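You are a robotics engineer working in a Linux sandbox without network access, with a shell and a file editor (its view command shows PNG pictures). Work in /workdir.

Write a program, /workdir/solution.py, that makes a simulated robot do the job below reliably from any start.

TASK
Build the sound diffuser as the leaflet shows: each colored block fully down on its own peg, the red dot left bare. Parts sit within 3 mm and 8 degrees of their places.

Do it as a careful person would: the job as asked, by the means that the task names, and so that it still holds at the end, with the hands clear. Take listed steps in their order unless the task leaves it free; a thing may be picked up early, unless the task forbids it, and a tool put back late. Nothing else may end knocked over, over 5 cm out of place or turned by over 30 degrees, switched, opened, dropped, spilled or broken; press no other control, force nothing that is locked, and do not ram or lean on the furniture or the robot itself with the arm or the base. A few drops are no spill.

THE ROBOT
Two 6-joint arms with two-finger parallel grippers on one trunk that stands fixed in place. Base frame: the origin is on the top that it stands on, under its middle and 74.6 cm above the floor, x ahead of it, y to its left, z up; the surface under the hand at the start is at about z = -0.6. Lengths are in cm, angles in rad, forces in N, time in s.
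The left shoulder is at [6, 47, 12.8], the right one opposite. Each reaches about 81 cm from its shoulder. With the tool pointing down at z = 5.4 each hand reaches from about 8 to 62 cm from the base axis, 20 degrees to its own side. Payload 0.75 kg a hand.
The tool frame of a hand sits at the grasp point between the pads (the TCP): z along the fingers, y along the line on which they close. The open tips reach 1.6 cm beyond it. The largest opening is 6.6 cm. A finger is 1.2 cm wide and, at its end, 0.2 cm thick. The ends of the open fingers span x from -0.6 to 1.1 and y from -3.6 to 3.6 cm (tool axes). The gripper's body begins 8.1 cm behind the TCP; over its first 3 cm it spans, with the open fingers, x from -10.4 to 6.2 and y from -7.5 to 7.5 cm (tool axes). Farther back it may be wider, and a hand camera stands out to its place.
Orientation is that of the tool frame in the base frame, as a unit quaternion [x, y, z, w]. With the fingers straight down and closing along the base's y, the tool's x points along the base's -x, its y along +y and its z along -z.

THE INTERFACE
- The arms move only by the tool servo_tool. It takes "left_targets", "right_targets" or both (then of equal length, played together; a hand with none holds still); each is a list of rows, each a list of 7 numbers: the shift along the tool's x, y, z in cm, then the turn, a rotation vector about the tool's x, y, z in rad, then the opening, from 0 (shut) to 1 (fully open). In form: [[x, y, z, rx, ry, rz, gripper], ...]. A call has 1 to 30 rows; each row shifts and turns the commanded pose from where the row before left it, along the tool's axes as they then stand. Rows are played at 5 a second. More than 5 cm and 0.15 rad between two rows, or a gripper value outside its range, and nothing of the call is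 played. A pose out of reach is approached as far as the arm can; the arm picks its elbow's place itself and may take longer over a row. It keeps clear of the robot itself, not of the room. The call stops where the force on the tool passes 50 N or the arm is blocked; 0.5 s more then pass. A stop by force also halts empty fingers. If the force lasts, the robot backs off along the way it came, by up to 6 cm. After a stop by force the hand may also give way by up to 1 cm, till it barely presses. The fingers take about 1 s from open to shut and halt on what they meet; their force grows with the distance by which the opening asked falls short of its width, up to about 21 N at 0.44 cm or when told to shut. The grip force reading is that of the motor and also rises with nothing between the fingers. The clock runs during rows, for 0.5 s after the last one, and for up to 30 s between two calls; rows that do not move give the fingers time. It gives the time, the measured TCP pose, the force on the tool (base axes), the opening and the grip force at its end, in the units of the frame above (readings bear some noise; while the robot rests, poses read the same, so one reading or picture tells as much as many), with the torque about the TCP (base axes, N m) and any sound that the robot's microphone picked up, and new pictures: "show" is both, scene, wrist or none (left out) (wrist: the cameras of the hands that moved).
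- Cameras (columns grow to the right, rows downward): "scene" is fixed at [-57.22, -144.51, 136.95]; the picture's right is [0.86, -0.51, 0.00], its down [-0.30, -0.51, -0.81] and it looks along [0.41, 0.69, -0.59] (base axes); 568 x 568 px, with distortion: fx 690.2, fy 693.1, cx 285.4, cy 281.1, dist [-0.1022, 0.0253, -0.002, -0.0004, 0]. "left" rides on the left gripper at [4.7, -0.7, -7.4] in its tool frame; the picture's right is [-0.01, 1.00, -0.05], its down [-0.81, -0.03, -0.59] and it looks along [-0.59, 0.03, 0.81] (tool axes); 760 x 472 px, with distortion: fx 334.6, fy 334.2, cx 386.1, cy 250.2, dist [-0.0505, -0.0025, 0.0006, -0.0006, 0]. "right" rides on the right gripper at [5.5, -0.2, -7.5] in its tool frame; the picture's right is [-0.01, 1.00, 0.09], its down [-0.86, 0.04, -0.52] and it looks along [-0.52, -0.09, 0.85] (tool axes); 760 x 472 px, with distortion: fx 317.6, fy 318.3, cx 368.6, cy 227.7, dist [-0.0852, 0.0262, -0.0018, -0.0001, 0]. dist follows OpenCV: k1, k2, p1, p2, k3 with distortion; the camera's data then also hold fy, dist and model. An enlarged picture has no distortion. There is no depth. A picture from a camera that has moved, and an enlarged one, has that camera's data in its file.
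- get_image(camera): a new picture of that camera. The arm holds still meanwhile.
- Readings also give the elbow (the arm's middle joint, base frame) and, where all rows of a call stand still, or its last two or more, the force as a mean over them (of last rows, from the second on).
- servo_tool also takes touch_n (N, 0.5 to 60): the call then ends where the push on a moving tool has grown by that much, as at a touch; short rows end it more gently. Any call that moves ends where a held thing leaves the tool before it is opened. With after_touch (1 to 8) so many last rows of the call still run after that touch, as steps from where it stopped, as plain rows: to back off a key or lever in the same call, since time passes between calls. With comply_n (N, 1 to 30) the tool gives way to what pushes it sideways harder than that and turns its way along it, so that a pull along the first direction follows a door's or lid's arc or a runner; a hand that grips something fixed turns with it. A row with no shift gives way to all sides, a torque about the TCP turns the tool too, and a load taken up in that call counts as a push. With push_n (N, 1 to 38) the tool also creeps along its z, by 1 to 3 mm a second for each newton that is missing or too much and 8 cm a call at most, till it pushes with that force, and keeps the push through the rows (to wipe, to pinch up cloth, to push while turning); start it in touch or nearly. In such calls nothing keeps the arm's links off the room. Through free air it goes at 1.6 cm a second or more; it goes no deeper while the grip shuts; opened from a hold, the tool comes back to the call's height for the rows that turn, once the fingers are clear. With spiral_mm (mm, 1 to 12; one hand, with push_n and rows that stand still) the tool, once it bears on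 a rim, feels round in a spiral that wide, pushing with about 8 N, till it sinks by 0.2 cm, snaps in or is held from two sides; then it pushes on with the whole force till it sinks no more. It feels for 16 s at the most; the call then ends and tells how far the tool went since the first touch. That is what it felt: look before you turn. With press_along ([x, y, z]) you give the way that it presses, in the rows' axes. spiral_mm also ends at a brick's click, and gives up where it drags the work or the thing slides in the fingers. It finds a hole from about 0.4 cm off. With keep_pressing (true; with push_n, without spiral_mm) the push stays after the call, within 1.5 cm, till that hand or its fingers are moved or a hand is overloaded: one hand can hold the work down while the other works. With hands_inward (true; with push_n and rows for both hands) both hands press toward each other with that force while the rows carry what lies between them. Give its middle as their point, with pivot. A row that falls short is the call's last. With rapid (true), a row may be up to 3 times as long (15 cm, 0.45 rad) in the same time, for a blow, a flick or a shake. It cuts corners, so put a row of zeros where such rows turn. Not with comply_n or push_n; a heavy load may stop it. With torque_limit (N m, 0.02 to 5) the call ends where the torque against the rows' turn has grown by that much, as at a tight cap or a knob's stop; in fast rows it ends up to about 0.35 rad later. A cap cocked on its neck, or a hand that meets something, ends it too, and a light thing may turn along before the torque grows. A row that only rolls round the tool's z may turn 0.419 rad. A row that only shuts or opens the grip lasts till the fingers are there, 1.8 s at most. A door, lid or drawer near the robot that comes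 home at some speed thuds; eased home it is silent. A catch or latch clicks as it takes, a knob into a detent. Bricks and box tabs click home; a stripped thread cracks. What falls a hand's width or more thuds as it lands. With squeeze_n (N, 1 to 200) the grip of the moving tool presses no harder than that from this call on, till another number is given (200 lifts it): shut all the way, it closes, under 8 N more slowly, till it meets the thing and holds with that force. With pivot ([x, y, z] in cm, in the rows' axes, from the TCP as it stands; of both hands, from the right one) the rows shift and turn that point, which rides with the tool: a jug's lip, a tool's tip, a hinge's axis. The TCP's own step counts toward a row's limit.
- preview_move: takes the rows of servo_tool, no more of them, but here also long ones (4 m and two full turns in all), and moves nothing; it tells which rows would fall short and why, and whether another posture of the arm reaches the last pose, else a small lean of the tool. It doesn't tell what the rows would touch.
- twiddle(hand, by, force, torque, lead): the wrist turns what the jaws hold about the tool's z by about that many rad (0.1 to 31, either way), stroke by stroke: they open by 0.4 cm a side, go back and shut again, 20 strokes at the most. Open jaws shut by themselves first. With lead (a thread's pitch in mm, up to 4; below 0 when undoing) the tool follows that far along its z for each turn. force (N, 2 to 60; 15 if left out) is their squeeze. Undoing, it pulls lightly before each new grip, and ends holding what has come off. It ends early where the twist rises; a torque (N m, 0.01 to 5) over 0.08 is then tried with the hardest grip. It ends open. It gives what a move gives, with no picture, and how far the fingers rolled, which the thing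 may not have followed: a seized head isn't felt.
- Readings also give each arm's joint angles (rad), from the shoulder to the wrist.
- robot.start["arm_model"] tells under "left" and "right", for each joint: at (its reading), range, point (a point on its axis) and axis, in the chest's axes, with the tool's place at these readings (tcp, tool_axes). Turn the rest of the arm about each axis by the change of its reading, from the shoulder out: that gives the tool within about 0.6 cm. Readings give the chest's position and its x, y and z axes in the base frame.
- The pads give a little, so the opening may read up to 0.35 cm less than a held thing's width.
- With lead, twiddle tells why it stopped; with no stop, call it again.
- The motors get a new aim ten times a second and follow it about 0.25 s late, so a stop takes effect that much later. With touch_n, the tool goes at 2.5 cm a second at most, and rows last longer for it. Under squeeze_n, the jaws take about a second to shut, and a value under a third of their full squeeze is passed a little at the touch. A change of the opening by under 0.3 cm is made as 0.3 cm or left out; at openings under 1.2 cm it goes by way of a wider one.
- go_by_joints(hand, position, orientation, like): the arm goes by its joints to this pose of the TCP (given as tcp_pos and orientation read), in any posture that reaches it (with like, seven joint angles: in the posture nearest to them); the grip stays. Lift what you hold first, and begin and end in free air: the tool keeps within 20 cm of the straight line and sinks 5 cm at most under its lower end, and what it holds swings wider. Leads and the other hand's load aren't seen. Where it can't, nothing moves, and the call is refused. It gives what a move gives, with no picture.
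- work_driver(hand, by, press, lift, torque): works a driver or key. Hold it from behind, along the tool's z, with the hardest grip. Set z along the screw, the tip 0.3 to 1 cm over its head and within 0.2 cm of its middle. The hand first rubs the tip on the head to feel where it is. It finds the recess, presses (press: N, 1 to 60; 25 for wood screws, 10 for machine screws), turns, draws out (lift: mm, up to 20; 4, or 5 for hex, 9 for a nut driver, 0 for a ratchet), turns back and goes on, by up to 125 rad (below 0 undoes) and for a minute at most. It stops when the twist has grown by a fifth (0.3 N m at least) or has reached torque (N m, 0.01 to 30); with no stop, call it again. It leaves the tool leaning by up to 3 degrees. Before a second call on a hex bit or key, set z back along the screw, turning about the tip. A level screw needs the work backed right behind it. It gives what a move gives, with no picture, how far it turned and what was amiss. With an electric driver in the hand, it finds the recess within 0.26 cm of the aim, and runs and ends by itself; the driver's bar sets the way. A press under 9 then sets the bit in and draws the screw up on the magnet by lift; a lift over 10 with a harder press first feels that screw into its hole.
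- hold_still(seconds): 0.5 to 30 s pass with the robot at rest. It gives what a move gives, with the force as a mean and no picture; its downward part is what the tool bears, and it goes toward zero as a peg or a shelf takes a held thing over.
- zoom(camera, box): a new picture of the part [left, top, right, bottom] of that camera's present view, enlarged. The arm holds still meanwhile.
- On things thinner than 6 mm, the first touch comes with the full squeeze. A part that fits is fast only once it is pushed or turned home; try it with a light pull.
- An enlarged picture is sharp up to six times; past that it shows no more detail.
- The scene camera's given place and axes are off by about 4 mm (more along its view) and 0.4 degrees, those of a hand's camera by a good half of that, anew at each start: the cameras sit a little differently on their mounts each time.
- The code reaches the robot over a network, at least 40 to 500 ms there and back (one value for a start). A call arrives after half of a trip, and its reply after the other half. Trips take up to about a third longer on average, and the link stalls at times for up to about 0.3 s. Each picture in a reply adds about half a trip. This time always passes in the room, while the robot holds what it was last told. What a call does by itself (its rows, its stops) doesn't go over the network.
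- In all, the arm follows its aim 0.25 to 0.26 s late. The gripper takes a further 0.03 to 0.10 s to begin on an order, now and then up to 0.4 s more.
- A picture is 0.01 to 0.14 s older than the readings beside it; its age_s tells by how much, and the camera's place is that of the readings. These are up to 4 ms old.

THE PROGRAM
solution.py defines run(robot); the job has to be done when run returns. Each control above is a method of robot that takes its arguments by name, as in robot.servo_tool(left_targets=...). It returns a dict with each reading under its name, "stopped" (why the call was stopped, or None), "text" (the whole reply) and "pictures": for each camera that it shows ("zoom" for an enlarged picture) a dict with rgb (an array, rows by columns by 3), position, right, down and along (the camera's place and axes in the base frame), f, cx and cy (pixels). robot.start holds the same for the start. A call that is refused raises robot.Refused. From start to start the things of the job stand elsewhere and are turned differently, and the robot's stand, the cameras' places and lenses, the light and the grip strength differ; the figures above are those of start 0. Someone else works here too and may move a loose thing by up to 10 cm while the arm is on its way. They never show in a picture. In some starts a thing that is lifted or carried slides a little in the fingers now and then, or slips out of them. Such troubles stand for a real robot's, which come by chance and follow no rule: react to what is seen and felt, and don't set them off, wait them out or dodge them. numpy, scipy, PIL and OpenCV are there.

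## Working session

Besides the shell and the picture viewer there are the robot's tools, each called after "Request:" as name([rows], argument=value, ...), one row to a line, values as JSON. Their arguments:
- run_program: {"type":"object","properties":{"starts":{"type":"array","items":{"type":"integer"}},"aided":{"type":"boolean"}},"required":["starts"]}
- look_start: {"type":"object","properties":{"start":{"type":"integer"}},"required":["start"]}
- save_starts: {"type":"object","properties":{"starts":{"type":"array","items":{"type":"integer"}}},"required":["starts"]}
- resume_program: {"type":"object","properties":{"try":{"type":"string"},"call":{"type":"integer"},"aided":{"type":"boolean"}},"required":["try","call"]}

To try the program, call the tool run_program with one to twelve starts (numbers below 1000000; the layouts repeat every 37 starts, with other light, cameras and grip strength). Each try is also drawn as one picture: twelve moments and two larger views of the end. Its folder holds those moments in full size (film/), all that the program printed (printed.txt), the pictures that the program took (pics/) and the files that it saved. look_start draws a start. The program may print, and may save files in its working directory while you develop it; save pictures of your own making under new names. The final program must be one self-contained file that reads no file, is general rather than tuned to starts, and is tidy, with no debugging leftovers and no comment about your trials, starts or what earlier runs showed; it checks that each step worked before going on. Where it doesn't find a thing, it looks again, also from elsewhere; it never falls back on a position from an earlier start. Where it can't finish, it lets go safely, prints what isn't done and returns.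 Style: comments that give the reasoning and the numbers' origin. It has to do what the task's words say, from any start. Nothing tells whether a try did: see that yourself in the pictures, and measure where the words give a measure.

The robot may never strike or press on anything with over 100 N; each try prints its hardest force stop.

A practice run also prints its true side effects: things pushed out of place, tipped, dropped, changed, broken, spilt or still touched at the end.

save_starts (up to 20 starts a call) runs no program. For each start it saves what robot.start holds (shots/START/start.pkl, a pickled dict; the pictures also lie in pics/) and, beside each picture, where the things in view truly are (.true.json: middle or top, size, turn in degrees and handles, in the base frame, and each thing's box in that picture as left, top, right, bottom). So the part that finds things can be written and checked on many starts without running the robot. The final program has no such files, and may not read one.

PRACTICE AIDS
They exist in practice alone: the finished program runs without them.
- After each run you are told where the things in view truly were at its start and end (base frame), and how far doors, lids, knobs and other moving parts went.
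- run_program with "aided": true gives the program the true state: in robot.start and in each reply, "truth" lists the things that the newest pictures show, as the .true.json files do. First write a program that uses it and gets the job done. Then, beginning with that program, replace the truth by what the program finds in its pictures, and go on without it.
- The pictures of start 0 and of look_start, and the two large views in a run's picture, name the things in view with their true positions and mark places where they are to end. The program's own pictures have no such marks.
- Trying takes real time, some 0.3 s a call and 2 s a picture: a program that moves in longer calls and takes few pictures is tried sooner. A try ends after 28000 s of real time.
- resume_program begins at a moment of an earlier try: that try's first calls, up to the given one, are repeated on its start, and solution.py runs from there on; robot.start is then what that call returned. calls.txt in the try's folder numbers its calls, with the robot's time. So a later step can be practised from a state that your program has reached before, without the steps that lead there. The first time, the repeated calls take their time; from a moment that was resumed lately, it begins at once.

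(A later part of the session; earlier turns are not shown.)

```bash
cd /workdir && ls -la . src exp tmp runs && wc -l src/*
```

```text
.:
total 52
drwxr-xr-x  9 agent agent 4096 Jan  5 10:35 .
drwxr-xr-x 22 root  root  4096 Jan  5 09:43 ..
drwxr-xr-x  2 agent agent 4096 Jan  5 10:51 exp
drwxr-xr-x  2 agent agent 4096 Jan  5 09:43 pics
drwxr-xr-x 19 agent agent 4096 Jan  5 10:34 runs
drwxr-xr-x 42 agent agent 4096 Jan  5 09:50 shots
-rw-r--r--  1 agent agent 9815 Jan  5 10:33 solution.py
drwxr-xr-x  2 agent agent 4096 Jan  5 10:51 src
drwxr-xr-x  3 agent agent 4096 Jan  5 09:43 start0
drwxr-xr-x  2 agent agent 4096 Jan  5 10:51 tmp

exp:
total 36
drwxr-xr-x 2 agent agent 4096 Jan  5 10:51 .
drwxr-xr-x 9 agent agent 4096 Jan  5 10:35 ..
-rw-r--r-- 1 agent agent 2241 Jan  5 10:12 base0.py
-rw-r--r-- 1 agent agent 1830 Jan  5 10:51 dev.py
-rw-r--r-- 1 agent agent 9815 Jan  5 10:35 survey_collect.py
-rw-r--r-- 1 agent agent 6794 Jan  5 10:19 vis0.py

runs:
total 76
drwxr-xr-x 19 agent agent 4096 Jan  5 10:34 .
drwxr-xr-x  9 agent agent 4096 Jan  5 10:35 ..
drwxr-xr-x  4 agent agent 4096 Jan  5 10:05 003_start0
drwxr-xr-x  4 agent agent 4096 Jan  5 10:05 003_start20
drwxr-xr-x  4 agent agent 4096 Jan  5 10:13 004_start13
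drwxr-xr-x  4 agent agent 4096 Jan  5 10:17 005_start13
drwxr-xr-x  4 agent agent 4096 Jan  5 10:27 006_start1
drwxr-xr-x  4 agent agent 4096 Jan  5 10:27 006_start9
drwxr-xr-x  4 agent agent 4096 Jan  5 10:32 007_start1
drwxr-xr-x  4 agent agent 4096 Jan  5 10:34 008_start1
drwxr-xr-x  4 agent agent 4096 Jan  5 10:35 008_start17
drwxr-xr-x  4 agent agent 4096 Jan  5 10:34 008_start18
drwxr-xr-x  4 agent agent 4096 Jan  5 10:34 008_start21
drwxr-xr-x  4 agent agent 4096 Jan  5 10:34 008_start33
drwxr-xr-x  4 agent agent 4096 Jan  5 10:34 008_start4
drwxr-xr-x  4 agent agent 4096 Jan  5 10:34 008_start5
drwxr-xr-x  4 agent agent 4096 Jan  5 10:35 008_start6
drwxr-xr-x  4 agent agent 4096 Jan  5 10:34 008_start8
drwxr-xr-x  4 agent agent 4096 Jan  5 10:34 008_start9

src:
total 72
drwxr-xr-x 2 agent agent  4096 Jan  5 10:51 .
drwxr-xr-x 9 agent agent  4096 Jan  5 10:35 ..
-rw-r--r-- 1 agent agent   124 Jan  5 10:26 00_head.py
-rw-r--r-- 1 agent agent  1181 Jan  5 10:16 10_geometry.py
-rw-r--r-- 1 agent agent  6950 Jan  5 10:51 20_shapes.py
-rw-r--r-- 1 agent agent 14655 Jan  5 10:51 30_view.py
-rw-r--r-- 1 agent agent  8911 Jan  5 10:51 35_fit.py
-rw-r--r-- 1 agent agent  8316 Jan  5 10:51 40_find.py
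-rw-r--r-- 1 agent agent  7388 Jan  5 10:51 50_arm.py

tmp:
total 14448
drwxr-xr-x 2 agent agent    4096 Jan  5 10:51 .
drwxr-xr-x 9 agent agent    4096 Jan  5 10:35 ..
-rw-r--r-- 1 agent agent  727552 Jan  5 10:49 a.png
-rw-r--r-- 1 agent agent    2164 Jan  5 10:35 c1.py
-rw-r--r-- 1 agent agent    1022 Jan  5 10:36 c2.py
-rw-r--r-- 1 agent agent 1205105 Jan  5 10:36 col.pkl
-rw-r--r-- 1 agent agent     788 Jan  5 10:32 f1.py
-rw-r--r-- 1 agent agent     507 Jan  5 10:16 g1.py
-rw-r--r-- 1 agent agent    1400 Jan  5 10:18 g2.py
-rw-r--r-- 1 agent agent     794 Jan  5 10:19 g3.py
-rw-r--r-- 1 agent agent    1528 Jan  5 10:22 g4.py
-rw-r--r-- 1 agent agent    1300 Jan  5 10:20 g5.py
-rw-r--r-- 1 agent agent     901 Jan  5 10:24 g6.py
-rw-r--r-- 1 agent agent    1476 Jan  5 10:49 g7.py
-rw-r--r-- 1 agent agent     524 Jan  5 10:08 mont.py
-rw-r--r-- 1 agent agent   12922 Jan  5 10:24 mounts.pkl
-rw-r--r-- 1 agent agent    1402 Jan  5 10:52 o1
-rw-r--r-- 1 agent agent 4259840 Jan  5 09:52 sc0.png
-rw-r--r-- 1 agent agent 4255817 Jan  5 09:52 sc12.png
-rw-r--r-- 1 agent agent 4254535 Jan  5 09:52 sc24.png
-rw-r--r-- 1 agent agent     973 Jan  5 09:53 stats.py
-rw-r--r-- 1 agent agent     571 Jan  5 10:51 t1.py
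    7 src/00_head.py
   46 src/10_geometry.py
  152 src/20_shapes.py
  248 src/30_view.py
  153 src/35_fit.py
  144 src/40_find.py
  141 src/50_arm.py
  891 total
```

```bash
cd /workdir && cat src/00_head.py src/10_geometry.py src/20_shapes.py
```

```text
import itertools

import cv2
import numpy as np
from numpy.linalg import norm
from scipy.spatial.transform import Rotation

# ---------------------------------------------------------------- poses (4 x 4 matrices)

UP = np.array([0.0, 0.0, 1.0])


def pose(turn=(0, 0, 0), at=(0, 0, 0)):
    """Pose from a rotation (matrix or vector) and a position."""
    T = np.eye(4)
    turn = np.asarray(turn, float)
    T[:3, :3] = turn if turn.ndim == 2 else cv2.Rodrigues(turn)[0]
    T[:3, 3] = at
    return T


def shift(x=0.0, y=0.0, z=0.0):
    return pose(at=(x, y, z))


def inverse(T):
    return pose(T[:3, :3].T, -T[:3, :3].T @ T[:3, 3])


def apply(T, points):
    return np.asarray(points) @ T[:3, :3].T + T[:3, 3]


def difference(A, B):
    """Shift and rotation vector, in the outer axes, that lead from pose B to pose A."""
    return np.r_[A[:3, 3] - B[:3, 3], Rotation.from_matrix(A[:3, :3] @ B[:3, :3].T).as_rotvec()]


def moved(T, step):
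    """The pose T after a step as difference() gives it."""
    return pose(pose(step[3:])[:3, :3] @ T[:3, :3], T[:3, 3] + step[:3])


def yaw_of(T):
    return np.arctan2(T[1, 0], T[0, 0])


def wrap(angle, period=2 * np.pi):
    return (angle + period / 2) % period - period / 2


def unit(v):
    return v / (norm(v, axis=-1, keepdims=True) + 1e-12)
# ---------------------------------------------------------------- the things

# The kit's proportions in cm, measured in enlarged pictures. Its overall size is found anew by the cameras.
HEIGHT = {"cream": 3.5, "orange": 6.0, "teal": 8.5, "brown": 11.0}   # in the order of the leaflet's steps
COUNT = {"cream": 4, "orange": 4, "teal": 4, "brown": 3}             # the leaflet's parts list
BLOCK, BLOCK_ROUNDING, HOLE = 4.0, 0.08, 1.75
PANEL, SLAB, PITCH, DOT = 19.8, 2.1, 4.3, 3.0
PEG, PEG_SHOULDER, PEG_TOP, PEG_HEIGHT = 1.6, 1.0, 1.2, 1.2
CELLS = list(itertools.product(range(4), repeat=2))
DOT_CELL = (3, 0)             # this defines the axes of both the panel and its chart
PEG_CELLS = [cell for cell in CELLS if cell != DOT_CELL]
FULL_OPENING = 6.6
COLOURS = ["cream", "orange", "teal", "brown", "wood", "red", "table", "any"]
CORNERS = np.array(list(itertools.product((-1, 1), repeat=3)))


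def cell_place(cell, z=0.0):
    return np.array([(cell[0] - 1.5) * PITCH, (cell[1] - 1.5) * PITCH, z])


class Shape:
    """What a rigid thing looks like.

    edges: rows of (start, end, normal of one face, normal of the other face)
    spots: (point, normal, colour) on its faces
    boxes: (centre, half sizes) of its solid parts
    """

    def __init__(self, edges, spots=(), boxes=(), rounding=0.0):
        self.edges, self.spots, self.rounding = np.array(edges, float), list(spots), rounding
        self.boxes = np.array(boxes, float).reshape(-1, 2, 3)
        self.spot_places = np.array([spot[:2] for spot in spots], float).reshape(-1, 2, 3)
        self.spot_colours = np.array([COLOURS.index(spot[2]) for spot in spots], int)
        self.lengths = norm(self.edges[:, 1] - self.edges[:, 0], axis=1)

    def sample(self, counts):
        """So many points on each edge, each with the edge's direction and its two face normals."""
        edges = np.repeat(self.edges, counts, axis=0)
        share = np.concatenate([(np.arange(n) + 0.75) / (n + 0.5) for n in counts])[:, None]
        run = edges[:, 1] - edges[:, 0]
        return edges[:, 0] + share * run, unit(run), edges[:, 2], edges[:, 3]


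def facing(sight, first, second):
    """Which edges show along the lines of sight, and which of them lie on the outline.

    The blunt edge between a peg's top and its chamfer has too little contrast unless it is on the outline.
    """
    a, b = (sight * first).sum(-1) < 0, (sight * second).sum(-1) < 0
    faint = ((first * second).sum(-1) > 0.5) & (second[..., 2] > 0.99) & (first[..., 2] < 0.99)
    return np.where(faint, a ^ b, a | b), a ^ b


def square_prism(rings, centre=(0, 0, 0)):
    """Edges of a solid with a square section, given as (width, height) rings from the bottom up."""
    edges = []
    for quarter in range(4):
        out, side = pose(quarter * np.pi / 2 * UP)[:3, :2].T
        ends = [[centre + (out + way * side) * width / 2 + z * UP for way in (-1, 1)] for width, z in rings]
        slopes = [(a[0] - b[0]) / 2 / (b[1] - a[1]) for a, b in zip(rings, rings[1:])]
        faces = [-UP] + [unit(out + slope * UP) for slope in slopes] + [UP]
        edges += [(*ring, faces[i], faces[i + 1]) for i, ring in enumerate(ends)]
        edges.append((ends[0][1], ends[1][1], out, side))
    return edges


def block_shape(colour):
    """A block, with its origin in the middle of the face that has the hole."""
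    half = np.array([BLOCK, BLOCK, HEIGHT[colour]]) / 2
    spots = []
    for axis, way in itertools.product(range(3), (-1, 1)):
        normal, a, b = np.roll(np.eye(3), -axis, axis=0)
        spots += [((way * normal + u * a + v * b + UP) * half, way * normal, colour)
                  for u, v in itertools.product((-0.7, 0, 0.7), repeat=2) if u or v]
    return Shape(square_prism([(BLOCK, 0), (BLOCK, HEIGHT[colour])]), spots, [(half * UP, half)], BLOCK_ROUNDING)


def dot_spots(z):
    return [(cell_place(DOT_CELL, z) + 0.3 * DOT * np.array([np.cos(a), np.sin(a), 0]), UP, "red")
            for a in np.arange(8) * np.pi / 4]


def panel_shape():
    """The panel, with its origin on the table under its middle."""
    edges = square_prism([(PANEL, 0), (PANEL, SLAB)])
    boxes = [(SLAB / 2 * UP, (PANEL / 2, PANEL / 2, SLAB / 2))]
    for cell in PEG_CELLS:
        edges += square_prism([(PEG, 0), (PEG, PEG_SHOULDER), (PEG_TOP, PEG_HEIGHT)], cell_place(cell, SLAB))
        boxes.append((cell_place(cell, SLAB + PEG_SHOULDER / 2), (PEG / 2, PEG / 2, PEG_SHOULDER / 2)))
    between = np.array([-9.1, -PITCH, 0, PITCH, 9.1])
    spots = [((x, y, SLAB), UP, "wood") for x, y in itertools.product(between, repeat=2)]
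    return Shape(edges, spots + dot_spots(SLAB), boxes)


def chart_shape():
    """The leaflet's FROM ABOVE drawing, at the size of the panel that it shows."""
    squares = [(np.zeros(3), PANEL)] + [(cell_place(cell), BLOCK) for cell in PEG_CELLS]
    ring = np.array([(-1, -1, 0), (1, -1, 0), (1, 1, 0), (-1, 1, 0)]) / 2
    return Shape([(centre + width * ring[i - 1], centre + width * ring[i], UP, UP)
                  for centre, width in squares for i in range(4)], dot_spots(0))


def finger_outline(opening, way):
    """Corners of a finger's outline as its hand's camera sees it, in tool axes, from the near root to the far one."""
    outline = np.array([(1.555, 1.368, -1.5), (0.897, 0.141, 1.6), (0.897, -0.046, 1.6),
                        (-0.081, -0.046, 1.6), (-1.939, 0.43, -4.0)])
    return (outline + (0, opening / 2, 0)) * (1, way, 1)


SHAPES = {colour: block_shape(colour) for colour in HEIGHT} | {"panel": panel_shape(), "chart": chart_shape()}


class Body:
    """A thing at a pose. A block's state is 'loose' (flat on the table), 'askew', 'held' or 'seated'."""

    def __init__(self, kind, T, state="loose"):
        self.kind, self.shape, self.T, self.state = kind, SHAPES[kind], T, state
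        self.cell = None          # the peg that a seated block is on
        self.failures = 0

    def middle(self, scale):
        return apply(self.T, self.shape.boxes[0, 0] * scale)


class World:
    """The kit as last seen. The panel's origin also gives the table's height."""

    def __init__(self):
        self.scale, self.panel, self.blocks = 1.0, None, []

    @property
    def table(self):
        return self.panel.T[2, 3]

    def bodies(self):
        return ([self.panel] if self.panel else []) + self.blocks

    def in_state(self, *states):
        return [block for block in self.blocks if block.state in states]

    def missing(self, colour):
        return COUNT[colour] - sum(block.kind == colour for block in self.blocks)

    def seat(self, cell, like=None):
        """Pose of a block fully down on a peg, in the quarter turn nearest to the pose `like`."""
        T = self.panel.T @ pose(at=cell_place(cell, SLAB) * self.scale)
        return T if like is None else nearest_quarter(T, like)


def nearest_quarter(T, like):
    turn = yaw_of(inverse(T) @ like)
    return T @ pose((turn - wrap(turn, np.pi / 2)) * UP)
```

```bash
cd /workdir && cat src/30_view.py
```

```text
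# ---------------------------------------------------------------- pictures

class View:
    """One picture of a hand's camera, with what is believed about the pose it was taken from."""

    def __init__(self, picture, reading, opening, eye):
        self.reading, self.opening, self.eye, self.tool = reading, opening, eye, reading
        self.focal = np.array([picture["f"], picture.get("fy", picture["f"])])
        self.centre = np.array([picture["cx"], picture["cy"]])
        self.lens = np.array(picture.get("dist", np.zeros(5)))
        # The lens polynomial folds over far off the axis; it is used only as far as it keeps rising.
        r = np.linspace(0, 3, 301)
        bent = r * (1 + self.lens[0] * r ** 2 + self.lens[1] * r ** 4)
        rising = np.cumprod(np.gradient(bent, r) > 0.15) > 0
        self.radii, self.bent_radii = r[rising], bent[rising]
        self.image = cv2.GaussianBlur(np.asarray(picture["rgb"], np.float32), (0, 0), 0.7)
        self.size = np.array(self.image.shape[1::-1])
        self._map_edges()

    @property
    def camera(self):
        return self.tool @ self.eye.mount

    def project(self, points, camera=None):
        q = apply(inverse(self.camera if camera is None else camera), points)
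        x, y = np.moveaxis(q[..., :2] / np.maximum(q[..., 2:], 0.05), -1, 0)
        k1, k2, p1, p2 = self.lens[:4]
        r2 = np.minimum(x * x + y * y, self.radii[-1] ** 2)
        gain = 1 + k1 * r2 + k2 * r2 * r2 + np.clip(2 * (p1 * y + p2 * x), -0.05, 0.05)
        return np.stack([x * gain + p2 * r2, y * gain + p1 * r2], -1) * self.focal + self.centre

    def rays(self, pixels):
        bent = (np.asarray(pixels) - self.centre) / self.focal
        flat = unit(bent) * np.interp(norm(bent, axis=-1, keepdims=True), self.bent_radii, self.radii)
        return unit(np.concatenate([flat, np.ones_like(flat[..., :1])], -1)) @ self.camera[:3, :3].T

    def at_height(self, pixels, z):
        rays, origin = self.rays(pixels), self.camera[:3, 3]
        return origin + rays * ((z - origin[2]) / np.minimum(rays[..., 2], -0.02))[..., None]

    def index(self, pixels):
        """Row and column indices; pixels outside the picture land on its rim, which counts as blind."""
        pixels = np.clip(np.round(pixels), 0, self.size - 1).astype(int)
        return pixels[..., 1], pixels[..., 0]

    def _map_edges(self):
        """Thin colour edges, and for twelve directions the distance to the nearest edge running that way."""
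        image = cv2.GaussianBlur(self.image, (0, 0), 0.8)
        gx, gy = cv2.Sobel(image, -1, 1, 0), cv2.Sobel(image, -1, 0, 1)
        xx, yy, xy = (gx * gx).sum(2), (gy * gy).sum(2), (gx * gy).sum(2)
        across = np.arctan2(2 * xy, xx - yy) / 2
        strength = 500 * np.sqrt(xx + yy) / (image.mean(2) + 60)
        floor = max(45, 2.5 * np.median(strength))   # most pixels are plain, so the median is the grain
        self.edges = cv2.Canny((strength * np.cos(across)).astype(np.int16),
                               (strength * np.sin(across)).astype(np.int16), floor, 2 * floor, L2gradient=True) > 0
        self.distances = np.empty((12, *self.edges.shape), np.float16)
        for k in range(12):
            others = np.ones(self.edges.shape, np.uint8)
            others[self.edges] = abs(wrap(across[self.edges] + np.pi / 2 - k * np.pi / 12, np.pi)) > 0.3
            self.distances[k] = np.minimum(cv2.distanceTransform(others, cv2.DIST_L2, 3), 200)

    def edge_match(self, pixels, tangents, spread):
        """Near 1 where an edge runs along the tangent within `spread` pixels, else near 0."""
        k = np.round(np.arctan2(tangents[..., 1], tangents[..., 0]) * 12 / np.pi).astype(int) % 12
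        inside = ((pixels > 0) & (pixels < self.size - 1)).all(-1)
        return inside * np.exp(-0.5 * (self.distances[(k, *self.index(pixels))].astype(float) / spread) ** 2)

    def nearest_edges(self, pixels, tangents, reach):
        """Sub-pixel offset of the likeliest edge across each tangent (NaN for none), and the normals."""
        normals = tangents[:, ::-1] * (-1, 1)
        if not len(pixels):
            return np.zeros(0), normals
        steps = np.arange(-reach - 1, reach + 1.1, 0.5)
        lines = pixels[:, None] + steps[:, None] * normals[:, None]
        profile = np.mean([cv2.remap(self.image, (lines + along * tangents[:, None]).astype(np.float32), None,
                                     cv2.INTER_CUBIC, borderMode=cv2.BORDER_REPLICATE)
                           for along in (-2.4, -0.8, 0.8, 2.4)], axis=0)
        slope = norm(profile[:, 2:] - profile[:, :-2], axis=2)
        before, peak, after, steps = slope[:, :-2], slope[:, 1:-1], slope[:, 2:], steps[2:-2]
        # Ripples beside a strong edge come from the camera's sharpening and are no edges.
        floor = np.maximum(2.5, 0.2 * slope.max(1, keepdims=True))
        merit = ((peak > before) & (peak >= after) & (peak > floor)) * np.sqrt(peak) * np.exp(-2 * (steps / reach) ** 2)
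        best = np.arange(len(pixels)), merit.argmax(1)
        offset = steps[best[1]] + 0.25 * (before - after)[best] / np.minimum((before - 2 * peak + after)[best], -1e-6)
        return np.where(merit[best] > 0, offset, np.nan), normals

    def prepare(self):
        """Mark what the fingers hide, and sort the pixels into generous, overlapping colour classes."""
        blind = np.ones(self.edges.shape, np.uint8)
        blind[1:-1, 1:-1] = 0
        for way in (-1, 1):
            corners = np.vstack([(2.9, way * (self.opening / 2 + 2.5), -4.6), finger_outline(self.opening, way)])
            ring = self.project(np.linspace(corners[:-1], corners[1:], 8, axis=1).reshape(-1, 3), self.eye.mount)
            beyond = [6 * ring[-1] - 5 * ring[-8], self.centre + (3000 * way, 3000), 3 * ring[0] - 2 * ring[15]]
            cv2.fillPoly(blind, [np.vstack([ring, beyond]).astype(np.int32)], 1)
        rows, columns = np.indices(blind.shape)
        blind[np.hypot(columns - self.centre[0], rows - self.centre[1]) > 0.97 * self.bent_radii[-1] * self.focal[0]] = 1
        self.blind = grown(blind, 4)
        self.classes = colour_classes(cv2.GaussianBlur(self.image, (0, 0), 1.0) / self.eye.white)

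    def silhouette(self, bodies, scale):
        mask = np.zeros(self.edges.shape, np.uint8)
        for body in bodies:
            points = apply(body.T, body.shape.sample(np.ceil(body.shape.lengths).astype(int))[0] * scale)
            points = np.vstack([points, apply(body.T, (body.shape.boxes[0, 0] + CORNERS * body.shape.boxes[0, 1]) * scale)])
            points = points[(points - self.camera[:3, 3]) @ self.camera[:3, 2] > 1]
            if len(points):
                cv2.fillConvexPoly(mask, cv2.convexHull(np.round(self.project(points)).astype(np.int32)), 1)
        return mask > 0


def grown(mask, pixels):
    disc = cv2.getStructuringElement(cv2.MORPH_ELLIPSE, (2 * pixels + 1,) * 2)
    return cv2.dilate(mask.astype(np.uint8), disc) > 0


def blobs(mask, least):
    """The pixels (column, row) of each patch of the mask with at least that area, the largest first."""
    _, labels, stats, _ = cv2.connectedComponentsWithStats(grown(~grown(~mask, 2), 2).astype(np.uint8))
    order = [i for i in np.argsort(-stats[:, 4]) if i and stats[i, 4] >= least]
    return [np.argwhere(labels == i)[:, ::-1] for i in order]


def colour_classes(relative):
    """Masks in the order of COLOURS, from colours divided by the table's, which cancels the light's tint.

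    The bounds are in log ratios and lie between the clusters that the things' pixels form.
    """
    r, g, b = np.moveaxis(np.log(relative + 0.04), -1, 0)
    reddish, yellowish, light = r - g, g - b, np.maximum(r, g)
    warm = reddish + yellowish
    return np.array([
        (yellowish > 0.06) & (yellowish < 0.45) & (reddish > -0.15) & (reddish < 0.2) & (light > -1.0),
        (reddish > 0.28) & (warm > np.maximum(0.8, 0.45 - light)) & (yellowish > 0.25),
        reddish < -0.25,
        (reddish > 0.13) & (reddish < 0.65) & (light < -0.25) & (warm < 0.7 - light) & (yellowish > -0.03),
        (reddish > 0.03) & (reddish < 0.45) & (yellowish > 0.1) & (light > -0.7),
        (reddish > 0.55) & (yellowish < 0.75 * reddish - 0.2) & (light > -1.0),
        (abs(reddish) < 0.12) & (abs(yellowish) < 0.1) & (light > -0.9),
        light > -np.inf])


class Eye:
    """A hand's camera: how it sits on the tool, and how the tool's true pose differs from its reading.

    That difference is a linear model learnt from the pictures by a Kalman filter. Its last six
    states hold what the model leaves unexplained at the present posture; they fade as the arm moves on.
    """

    LOCAL = np.array([0.12] * 3 + [0.006] * 3)    # cm, rad: spread of the unexplained part
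    PLAY = np.array([0.03] * 3 + [0.0015] * 3)    # spread from one picture to the next

    def __init__(self, drive, picture):
        self.drive = drive
        axes = Rotation.from_matrix(np.c_[picture["right"], picture["down"], picture["along"]]).as_matrix()
        self.mount = inverse(drive.reading) @ pose(axes, picture["position"])
        self.white = None
        # Spreads: turn and shift by joint offsets, offsets fixed in the base and in the tool, local part.
        spread = np.r_[[0.025] * 6, [0.004] * 6, [0.15] * 3, [0.01] * 3, [0.08] * 3, [0.005] * 3, self.LOCAL]
        self.state, self.covariance = np.zeros(30), np.diag(spread ** 2)
        self.posture = drive.linkage.joints(drive.reading)

    def view(self):
        drive = self.drive
        picture = drive.reply.get("pictures", {}).get(drive.side)
        picture = picture or drive.robot.get_image(camera=drive.side)["pictures"][drive.side]
        return View(picture, drive.reading, drive.width, self)

    def set_up(self, views):
        """Correct the mount by the outline of the hand's own fingers, and take the table's colour as white."""
        lines = np.array([np.linspace(outline[i], outline[i + 1], 14)[1:-1] for i in (0, 2, 3)
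                          for outline in (finger_outline(views[0].opening, way) for way in (-1, 1))])
        points, runs = lines.reshape(-1, 3), np.gradient(lines, axis=1).reshape(-1, 3)
        given, lens = self.mount, views[0]
        spread = np.array([0.2, 0.2, 0.25, 0.004, 0.004, 0.008])   # the mounts' stated error
        tangents = unit(lens.project(points + 0.01 * runs, given) - lens.project(points, given))

        def merit(steps, blur):
            pixels = lens.project(displaced(points, steps, given[:3, 3]), given)
            return np.mean([view.edge_match(pixels, tangents, blur).sum(1) for view in views], axis=0)

        step = climb(merit, np.diag(spread ** 2), (10, 7, 5, 3, 2))
        for reach in (4, 3, 2):
            pixels = lens.project(points, moved(given, step))
            found = [view.nearest_edges(pixels, tangents, reach) for view in views]
            offsets, normals = np.ma.median(np.ma.masked_invalid([f[0] for f in found]), axis=0), found[0][1]
            usable = ((pixels > 4) & (pixels < lens.size - 5)).all(1)
            weights = usable / np.hypot(0.4, offsets.filled(1e3))
            slopes = np.stack([((lens.project(points, moved(given, step + 1e-4 * d)) - pixels) * normals).sum(1) / 1e-4
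                               for d in np.eye(6)], 1)
            step += np.linalg.lstsq(np.vstack([slopes * weights[:, None], np.diag(1 / spread)]),
                                    np.r_[offsets.filled(0) * weights, -step / spread], rcond=None)[0]
        self.mount = moved(given, step)
        # Most of what lies ahead of the fingers is table: its colour is the mode of those pixels.
        shades = np.log(np.vstack([view.image[:view.size[1] // 3:6, ::6].reshape(-1, 3) for view in views]) + 1)
        mode = np.median(shades, axis=0)
        for window in (0.15, 0.1, 0.07, 0.05):
            off = shades - mode
            mode = np.median(shades[(np.ptp(off, axis=1) < window) & (off[:, 1] > -0.4)], axis=0)
        self.white = np.exp(mode).astype(np.float32)

    def model(self, reading):
        """The matrix that turns the filter's state into the pose error at a reading."""
        axes, origins = self.drive.linkage.axes(self.drive.linkage.joints(reading))
        return np.hstack([np.vstack([np.zeros((3, 6)), axes.T]),
                          np.vstack([np.cross(axes, reading[:3, 3] - origins).T, np.zeros((3, 6))]),
                          np.eye(6), np.kron(np.eye(2), reading[:3, :3]), np.eye(6)])

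    def _kept(self, reading):
        return np.exp(-norm(self.drive.linkage.joints(reading) - self.posture) / 1.5)

    def move_on(self, reading):
        kept = np.r_[np.ones(24), [self._kept(reading)] * 6]
        self.state, self.covariance = self.state * kept, self.covariance * np.outer(kept, kept)
        self.covariance[24:, 24:] += np.diag((1 - kept[24:] ** 2) * self.LOCAL ** 2)
        self.posture = self.drive.linkage.joints(reading)

    def error(self, reading):
        return self.model(reading) @ (self.state * np.r_[np.ones(24), [self._kept(reading)] * 6])

    def expect(self, views):
        """Model matrix, mean and covariance of the pose errors of several views together."""
        model = np.vstack([self.model(view.reading) for view in views])
        own = np.tile(self.PLAY if len(views) == 1 else self.LOCAL, len(views))
        return model, model @ self.state, model @ self.covariance @ model.T + np.diag(own ** 2)

    def learn(self, views, covariance):
        """Take in the views' fitted poses, whose errors are known to within that covariance."""
        model, mean, before = self.expect(views)
        gain = self.covariance @ model.T @ np.linalg.inv(before)
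        self.state = self.state + gain @ (np.concatenate([difference(v.tool, v.reading) for v in views]) - mean)
        self.covariance = self.covariance - gain @ (before - covariance) @ gain.T
        self.covariance = (self.covariance + self.covariance.T) / 2


def displaced(points, steps, pivot):
    """Where the points seem to go when the camera makes each of the small steps about the pivot."""
    return points - steps[:, None, :3] - np.cross(steps[:, None, 3:], points - pivot)


def climb(merit, covariance, blurs, tries=500):
    """Cross-entropy search for the step with the best merit(steps, blur), as the blur narrows."""
    random, best = np.random.default_rng(0), np.zeros(len(covariance))
    for blur in blurs:
        steps = np.vstack([best, random.multivariate_normal(best, covariance, tries, check_valid="ignore")])
        elite = steps[np.argsort(-merit(steps, blur))[:tries // 15]]
        best, covariance = elite[:4].mean(0), 1.3 * np.cov(elite.T)
    return best
```

```bash
cd /workdir && cat src/35_fit.py src/40_find.py
```

```text
# ---------------------------------------------------------------- fitting models to edges

def unhidden(view, points, bodies, scale):
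    """Which points show in the view: inside the picture, beside the fingers and behind none of the bodies."""
    shown = ~view.blind[view.index(view.project(points))]
    for body in bodies:
        back = inverse(body.T)
        origin = apply(back, view.camera[:3, 3])
        rays = apply(back, points[shown])[:, None] - origin + 1e-9
        centres, halves = body.shape.boxes[:, 0] * scale - origin, body.shape.boxes[:, 1] * scale - 0.09
        a, b = (centres - halves) / rays, (centres + halves) / rays
        enter, leave = np.minimum(a, b).max(2), np.maximum(a, b).min(2)
        shown[shown] = ~((enter < leave) & (enter < 1) & (leave > 0)).any(1)
    return shown


def visible_edges(view, bodies, screens, scale, spacing=7):
    """Points on the bodies' edges, some pixels apart, that the screens don't hide.

    Returns for each its body's number, its place, its pixel and the edge's direction in the picture.
    """
    parts = []
    for number, body in enumerate(bodies):
        shape = body.shape
        ends = view.project(apply(body.T, shape.edges[:, :2] * scale))
        counts = np.clip(norm(ends[:, 0] - ends[:, 1], axis=1) / spacing, 0, 50).astype(int)
        points, runs, first, second = shape.sample(counts)
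        sight = points * scale - apply(inverse(body.T), view.camera[:3, 3])
        shown, outline = facing(sight, first, second)
        # A rounded edge shows where the line of sight grazes it, or else midway between its faces.
        graze = unit(np.cross(runs, sight))
        graze *= np.sign((graze * (first + second)).sum(1, keepdims=True))
        points = points + shape.rounding * (np.where(outline[:, None], graze, unit(first + second)) - first - second)
        parts.append((np.full(shown.sum(), number), apply(body.T, points[shown] * scale), runs[shown] @ body.T[:3, :3].T))
    owners, points, runs = (np.concatenate(part) for part in zip(*parts))
    shown = unhidden(view, points, screens, scale)
    pixels = view.project(points[shown])
    return owners[shown], points[shown], pixels, unit(view.project((points + 0.01 * runs)[shown]) - pixels)


def edge_equations(view, bodies, screens, scale, reach):
    """Weighted linear equations slope . (shift of a point) = offset, that would bring model edges onto seen ones."""
    owners, points, pixels, tangents = visible_edges(view, bodies, screens, scale)
    offsets, normals = view.nearest_edges(pixels, tangents, reach)
    slopes = np.stack([((view.project(points + 1e-3 * d) - pixels) * normals).sum(1) / 1e-3 for d in np.eye(3)], 1)
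    found = ~np.isnan(offsets)
    # Cauchy weights keep stray edges out. Neighbouring errors are alike, so each counts as a whole pixel.
    weights = 1 / np.hypot(1, offsets[found] * 4 / reach)
    return owners[found], points[found], slopes[found] * weights[:, None], offsets[found] * weights


def about(points, slopes, pivots):
    """The equations' slopes for a shift and a turn about the pivots."""
    return np.hstack([slopes, np.cross(points - pivots, slopes)])


def fit_body(view, body, screens, scale, slack, reaches=(4, 3, 2, 2)):
    """Move one body, by about its slack (cm, rad) at most, until its edges lie on the picture's."""
    start, centre = body.T, pose(at=body.shape.edges[:, :2].mean((0, 1)) * scale)
    for reach in reaches:
        _, points, slopes, offsets = edge_equations(view, [body], screens, scale, reach)
        middle = body.T @ centre
        step = np.linalg.lstsq(np.vstack([about(points, slopes, middle[:3, 3]), np.diag(1 / np.array(slack))]),
                               np.r_[offsets, difference(start @ centre, middle) / slack], rcond=None)[0]
        body.T = moved(middle, step) @ inverse(centre)


# How far (cm, rad) a body may lie from where it is expected. A seated block has the play of its hole.
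SLACK = {"loose": np.array([0.15, 0.15, 0.003, 3e-4, 3e-4, 0.03]),
         "seated": np.array([0.05, 0.05, 0.01, 0.002, 0.002, 0.03]),
         "askew": np.array([0.5, 0.5, 0.5, 0.1, 0.1, 0.1]),
         "panel": np.array([0.1, 0.1, 0.003, 1e-4, 1e-4, 0.006])}


def adjust(world, views, reaches, surveying=False):
    """Fit the views' poses and the things' places together; when surveying, also the kit's size and the table.

    Returns for each eye its views and the covariance of their poses.
    """
    bodies = [body for body in world.bodies() if body.state != "held"]
    starts, first = [body.T for body in bodies], 6 * len(views)
    size = first + 6 * len(bodies) + 1
    groups = {}
    for i, view in enumerate(views):
        groups.setdefault(view.eye, []).append(i)
    groups = {eye: ([views[i] for i in own], (6 * np.c_[own] + np.arange(6)).ravel()) for eye, own in groups.items()}
    for reach in reaches:
        normal, pull = np.zeros((size, size)), np.zeros(size)
        origins = np.array([body.T[:3, 3] for body in bodies])
        for i, view in enumerate(views):
            owners, points, slopes, offsets = edge_equations(view, bodies, world.bodies(), world.scale, reach)
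            J = np.zeros((len(owners), size))
            J[:, 6 * i:6 * i + 6] = -about(points, slopes, view.tool[:3, 3])
            np.put_along_axis(J, first + 6 * owners[:, None] + np.arange(6), about(points, slopes, origins[owners]), 1)
            J[:, -1] = (slopes * (points - origins[owners])).sum(1) / world.scale
            normal, pull = normal + J.T @ J, pull + J.T @ offsets
        for eye, (own, columns) in groups.items():
            _, mean, covariance = eye.expect(own)
            weight = np.linalg.inv(covariance)
            normal[np.ix_(columns, columns)] += weight
            pull[columns] += weight @ (mean - np.concatenate([difference(v.tool, v.reading) for v in own]))
        for i, (body, start) in enumerate(zip(bodies, starts)):
            J = np.zeros((6, size))
            J[:, first + 6 * i:first + 6 * i + 6] = np.eye(6)
            slack, expected = SLACK[body.state].copy(), start
            if body is world.panel:
                slack = np.array([3, 3, 1, 1e-4, 1e-4, 0.2]) if surveying else SLACK["panel"]
            elif body.state == "seated":     # it rides on the panel
                expected = world.seat(body.cell, body.T)
                J[:, first:first + 6] = -np.eye(6)
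                J[:3, first + 5] = -np.cross(UP, origins[i] - origins[0])
            elif surveying:                  # it stands on the same table as the panel
                slack[[0, 1, 5]], expected = (3, 3, 0.3), shift(z=world.table - starts[0][2, 3]) @ start
                J[2, first + 2] = -1
            J /= slack[:, None]
            normal, pull = normal + J.T @ J, pull + J.T @ (difference(expected, body.T) / slack)
        normal[-1, -1] += 1e2 if surveying else 1e14
        step = np.linalg.solve(normal, pull)
        for view, own in zip(views, step[:first].reshape(-1, 6)):
            view.tool = moved(view.tool, own)
        for body, own in zip(bodies, step[first:-1].reshape(-1, 6)):
            body.T = moved(body.T, own)
        world.scale += step[-1]
    covariance = np.linalg.inv(normal)
    return {eye: (own, covariance[np.ix_(columns, columns)]) for eye, (own, columns) in groups.items()}


def align(world, view):
    """Coarse search, within what the eye expects, for the pose from which the known things look as pictured."""
    _, mean, covariance = view.eye.expect([view])
    view.tool = moved(view.reading, mean)
    bodies = [body for body in world.bodies() if body.state != "held"]
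    _, points, _, tangents = visible_edges(view, bodies, world.bodies(), world.scale, spacing=12)
    covariance = covariance + np.diag((Eye.LOCAL / 2) ** 2)
    weight = np.linalg.inv(covariance)

    def merit(steps, blur):
        match = view.edge_match(view.project(displaced(points, steps, view.tool[:3, 3])), tangents, blur)
        return match.sum(1) - ((steps @ weight) * steps).sum(1)

    if len(points) > 15:
        view.tool = moved(view.tool, climb(merit, 1.5 * covariance, (8, 5, 3.5, 2.5, 1.5)))


def evidence(view, body, screens, scale):
    """How many of a body's edge points should show, the share that does, and the share of spots in its colour."""
    _, _, pixels, tangents = visible_edges(view, [body], screens, scale)
    found = abs(view.nearest_edges(pixels, tangents, 2)[0]) < 1.2
    found &= view.edge_match(pixels, tangents, 2) > 0.3
    spots, normals = apply(body.T, body.shape.spot_places[:, 0] * scale), body.shape.spot_places[:, 1] @ body.T[:3, :3].T
    shown = ((unit(spots - view.camera[:3, 3]) * normals).sum(1) < -0.15) & unhidden(view, spots, screens, scale)
    right = view.classes[(body.shape.spot_colours[shown], *view.index(view.project(spots[shown])))]
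    return len(found), found.sum() / max(len(found), 1), right.mean() if len(right) > 3 else np.nan
# ---------------------------------------------------------------- finding things

def rate(view, shape, poses, scale, blur, covered=None):
    """How well a shape at each of many poses fits the picture's edges and colours (1 at best).

    Parts in the covered pixels, where other things may stand in front, earn a little whatever shows there.
    """
    covered = view.blind if covered is None else covered | view.blind
    points, runs, first, second = shape.sample(np.round(shape.lengths / 1.5).astype(int))
    ratings = []
    for some in np.array_split(poses, len(poses) * len(points) // 200000 + 1):
        turns, places = np.swapaxes(some[:, :3, :3], 1, 2), some[:, None, :3, 3]
        eyes = (view.camera[:3, 3] - places) @ some[:, :3, :3]
        shown, outline = facing(points * scale - eyes, first, second)
        weights = shown * 1.0 + outline
        pixels = view.project(points * scale @ turns + places)
        match = view.edge_match(pixels, view.project((points * scale + 0.05 * runs) @ turns + places) - pixels, blur)
        edges = (weights * np.where(covered[view.index(pixels)], 0.35, match)).sum(1) / (weights.sum(1) + 1e-9)
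        spots = shape.spot_places[:, 0] * scale
        weights = np.maximum((unit(eyes - spots) * shape.spot_places[:, 1]).sum(2), 0)
        at = view.index(view.project(spots @ turns + places))
        match = np.where(covered[at], 0.5, view.classes[(shape.spot_colours, *at)])
        ratings.append(0.6 * edges + 0.4 * (weights * match).sum(1) / (weights.sum(1) + 1e-9))
    return np.concatenate(ratings)


def poses_through(turns, anchor, places):
    """Poses with the given rotations that put the thing's point `anchor` at the given places."""
    poses = np.tile(np.eye(4), (len(turns), 1, 1))
    poses[:, :3, :3] = turns.as_matrix()
    poses[:, :3, 3] = places - turns.apply(anchor)
    return poses


def best_pose(view, shape, guesses, scale, spread, anchor, covered=None, keep=3):
    """Refine the best few guesses by steps of that spread about the anchor. Returns rating and pose."""
    results = []
    for guess in guesses[np.argsort(-rate(view, shape, guesses, scale, 4, covered))[:keep]]:
        def stepped(steps, guess=guess):
            turns = Rotation.from_rotvec(steps[:, 3:]) * Rotation.from_matrix(guess[:3, :3])
            return poses_through(turns, anchor, apply(guess, anchor) + steps[:, :3])

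        step = climb(lambda steps, blur: rate(view, shape, stepped(steps), scale, blur, covered),
                     np.diag(np.square(spread)), (4, 3, 2, 1.5), tries=60 * np.count_nonzero(spread))
        refined = stepped(step[None])
        results.append((rate(view, shape, refined, scale, 1.5, covered)[0], refined[0]))
    return max(results, key=lambda result: result[0])


def red_dots(view):
    """Round red patches: the ray to each and the distance at which a dot of the kit's size would look like it."""
    dots = []
    for pixels in blobs(view.classes[COLOURS.index("red")] & ~view.blind, 40):
        rays = view.rays(pixels)
        narrow, wide = 4 * np.sqrt(np.linalg.eigvalsh(np.cov(rays.T))[1:])   # a disc's diameter is 4 sigma
        filled = len(pixels) / (4 * np.pi * np.sqrt(np.linalg.det(np.cov(pixels.T))))
        if filled > 0.95 and narrow > 0.5 * wide and wide < 0.3:
            dots.append((unit(rays.mean(0)), DOT / wide))
    return dots


def find_by_dot(view, kind, turns, dot_height, plausible):
    """The panel or its chart, at the kit's nominal size, in one of the turns about a red dot. Returns merit and body."""
    best, anchor = (0, None), cell_place(DOT_CELL, dot_height)
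    stretch = np.random.default_rng(0).normal(1, 0.05, (len(turns), 1))
    for ray, distance in red_dots(view):
        if not plausible(view.camera[:3, 3] + ray * distance):
            continue
        guesses = poses_through(turns, anchor, view.camera[:3, 3] + ray * distance * stretch)
        rating, T = best_pose(view, SHAPES[kind], guesses, 1, (0.3, 0.3, 0.5, 0.06, 0.06, 0.04), anchor, keep=2)
        if rating > 0.5:
            body = Body(kind, T)
            fit_body(view, body, [body], 1, (5, 5, 5, 0.3, 0.3, 0.3), (5, 4, 3, 2, 2))
            count, share, _ = evidence(view, body, [body], 1)
            if share > 0.65 and count * (share - 0.5) > best[0]:
                best = count * (share - 0.5), body
    return best


def find_panel(view):
    turns = Rotation.from_euler("z", np.linspace(0, 2 * np.pi, 720)[:, None])
    return find_by_dot(view, "panel", turns, SLAB, lambda dot: abs(dot[2] - SLAB) < 9)


def find_chart(view):
    """The leaflet leans back by about 30 degrees and faces the robot; its chart may be drawn any way round."""
    random = np.random.default_rng(0)
    turns = Rotation.from_euler("ZXZ", np.c_[random.normal(-np.pi / 2, 0.15, 2000), random.normal(np.pi / 3, 0.05, 2000),
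                                             np.arange(2000) * np.pi / 2])
    # The drawing is smaller than the panel, so at full size it seems to lie under the table.
    return find_by_dot(view, "chart", turns, 0, lambda dot: -35 < dot[2] < -3)


def read_chart(view, chart):
    """For each peg, the share of its square in the chart that shows each of the blocks' colours."""
    grid = np.array([(x, y, 0) for x, y in itertools.product(np.linspace(-1.2, 1.2, 5), repeat=2)])
    squares = apply(chart.T, np.array([cell_place(cell) + grid for cell in PEG_CELLS]))
    # The paper beside the drawing serves as white, since the leaning sheet is lit otherwise than the table.
    margin = apply(chart.T, [(way * 0.58 * PANEL, y, 0) for way in (-1, 1) for y in np.linspace(-8, 8, 12)])
    paper = view.image[view.index(view.project(margin))]
    paper = np.median(paper[paper.sum(1) >= np.median(paper.sum(1))], axis=0)
    at = view.index(view.project(squares))
    r, g, b = np.moveaxis(np.log(view.image[at] / paper + 0.04), -1, 0)
    teal, orange = r - g < -0.25, (r - b > 0.7) & (r > -0.65)
    cream = ~teal & ~orange & (g > -0.7)
    return (np.array([cream, orange & ~teal, teal, ~(teal | orange | cream)]) & ~view.blind[at]).mean(2).T


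def find_blocks(world, view, colour, fallen=False):
    """Blocks of that colour in the picture that the world doesn't hold yet, as (merit, body), the best first."""
    shape, scale, random, found = SHAPES[colour], world.scale, np.random.default_rng(0), []
    middle, covered = shape.boxes[0, 0] * scale, grown(view.silhouette(world.blocks, scale), 2)
    # The panel's wood passes for cream, its pegs' dark sides for brown.
    wood = view.silhouette([world.panel], scale) & (colour == "cream")
    queue = blobs(view.classes[COLOURS.index(colour)] & ~(covered | view.blind | grown(wood, 2)), 150)
    for pixels in itertools.islice(queue, 12):
        places = view.at_height(pixels, world.table + middle[2])
        face = (view.focal[0] * BLOCK * scale / norm(places - view.camera[:3, 3], axis=1)) ** 2
        near = within_reach(places) & (norm(places[:, :2] - view.camera[:2, 3], axis=1) < 45)
        faces = (near / face).sum()       # the patch's area, in end faces of a block
        if faces < 0.35:
            continue
        count = int(np.clip(500 * faces, 1000, 4000))
        turns = Rotation.from_euler("z", random.uniform(0, np.pi / 2, (count, 1)))
        guesses = poses_through(turns, middle, random.choice(places[near], count))
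        rating, T = best_pose(view, shape, guesses, scale, (0.3, 0.3, 0, 0, 0, 0.12), middle, covered, keep=2)
        if rating < 0.6:
            continue
        body = Body(colour, T)
        screens = world.bodies() + [other for _, other in found]
        fit_body(view, body, screens, scale, SLACK["loose"] * (5, 5, 1, 1, 1, 5))
        count, share, coloured = evidence(view, body, screens, scale)
        if count >= 16 and share > 0.55 and coloured > 0.7:
            found.append((rating, body))
            covered = covered | grown(view.silhouette([body], scale), 2)
            rest = np.zeros_like(covered)
            rest[view.index(pixels)] = True
            queue += blobs(rest & ~covered, 150)
    return sorted(found, key=lambda item: -item[0])


def within_reach(places):
    """The part of the table that the arms can work on: between and ahead of their stands."""
    return (places[..., 0] > -6) & (places[..., 0] < 74) & (abs(places[..., 1]) < 60)
```

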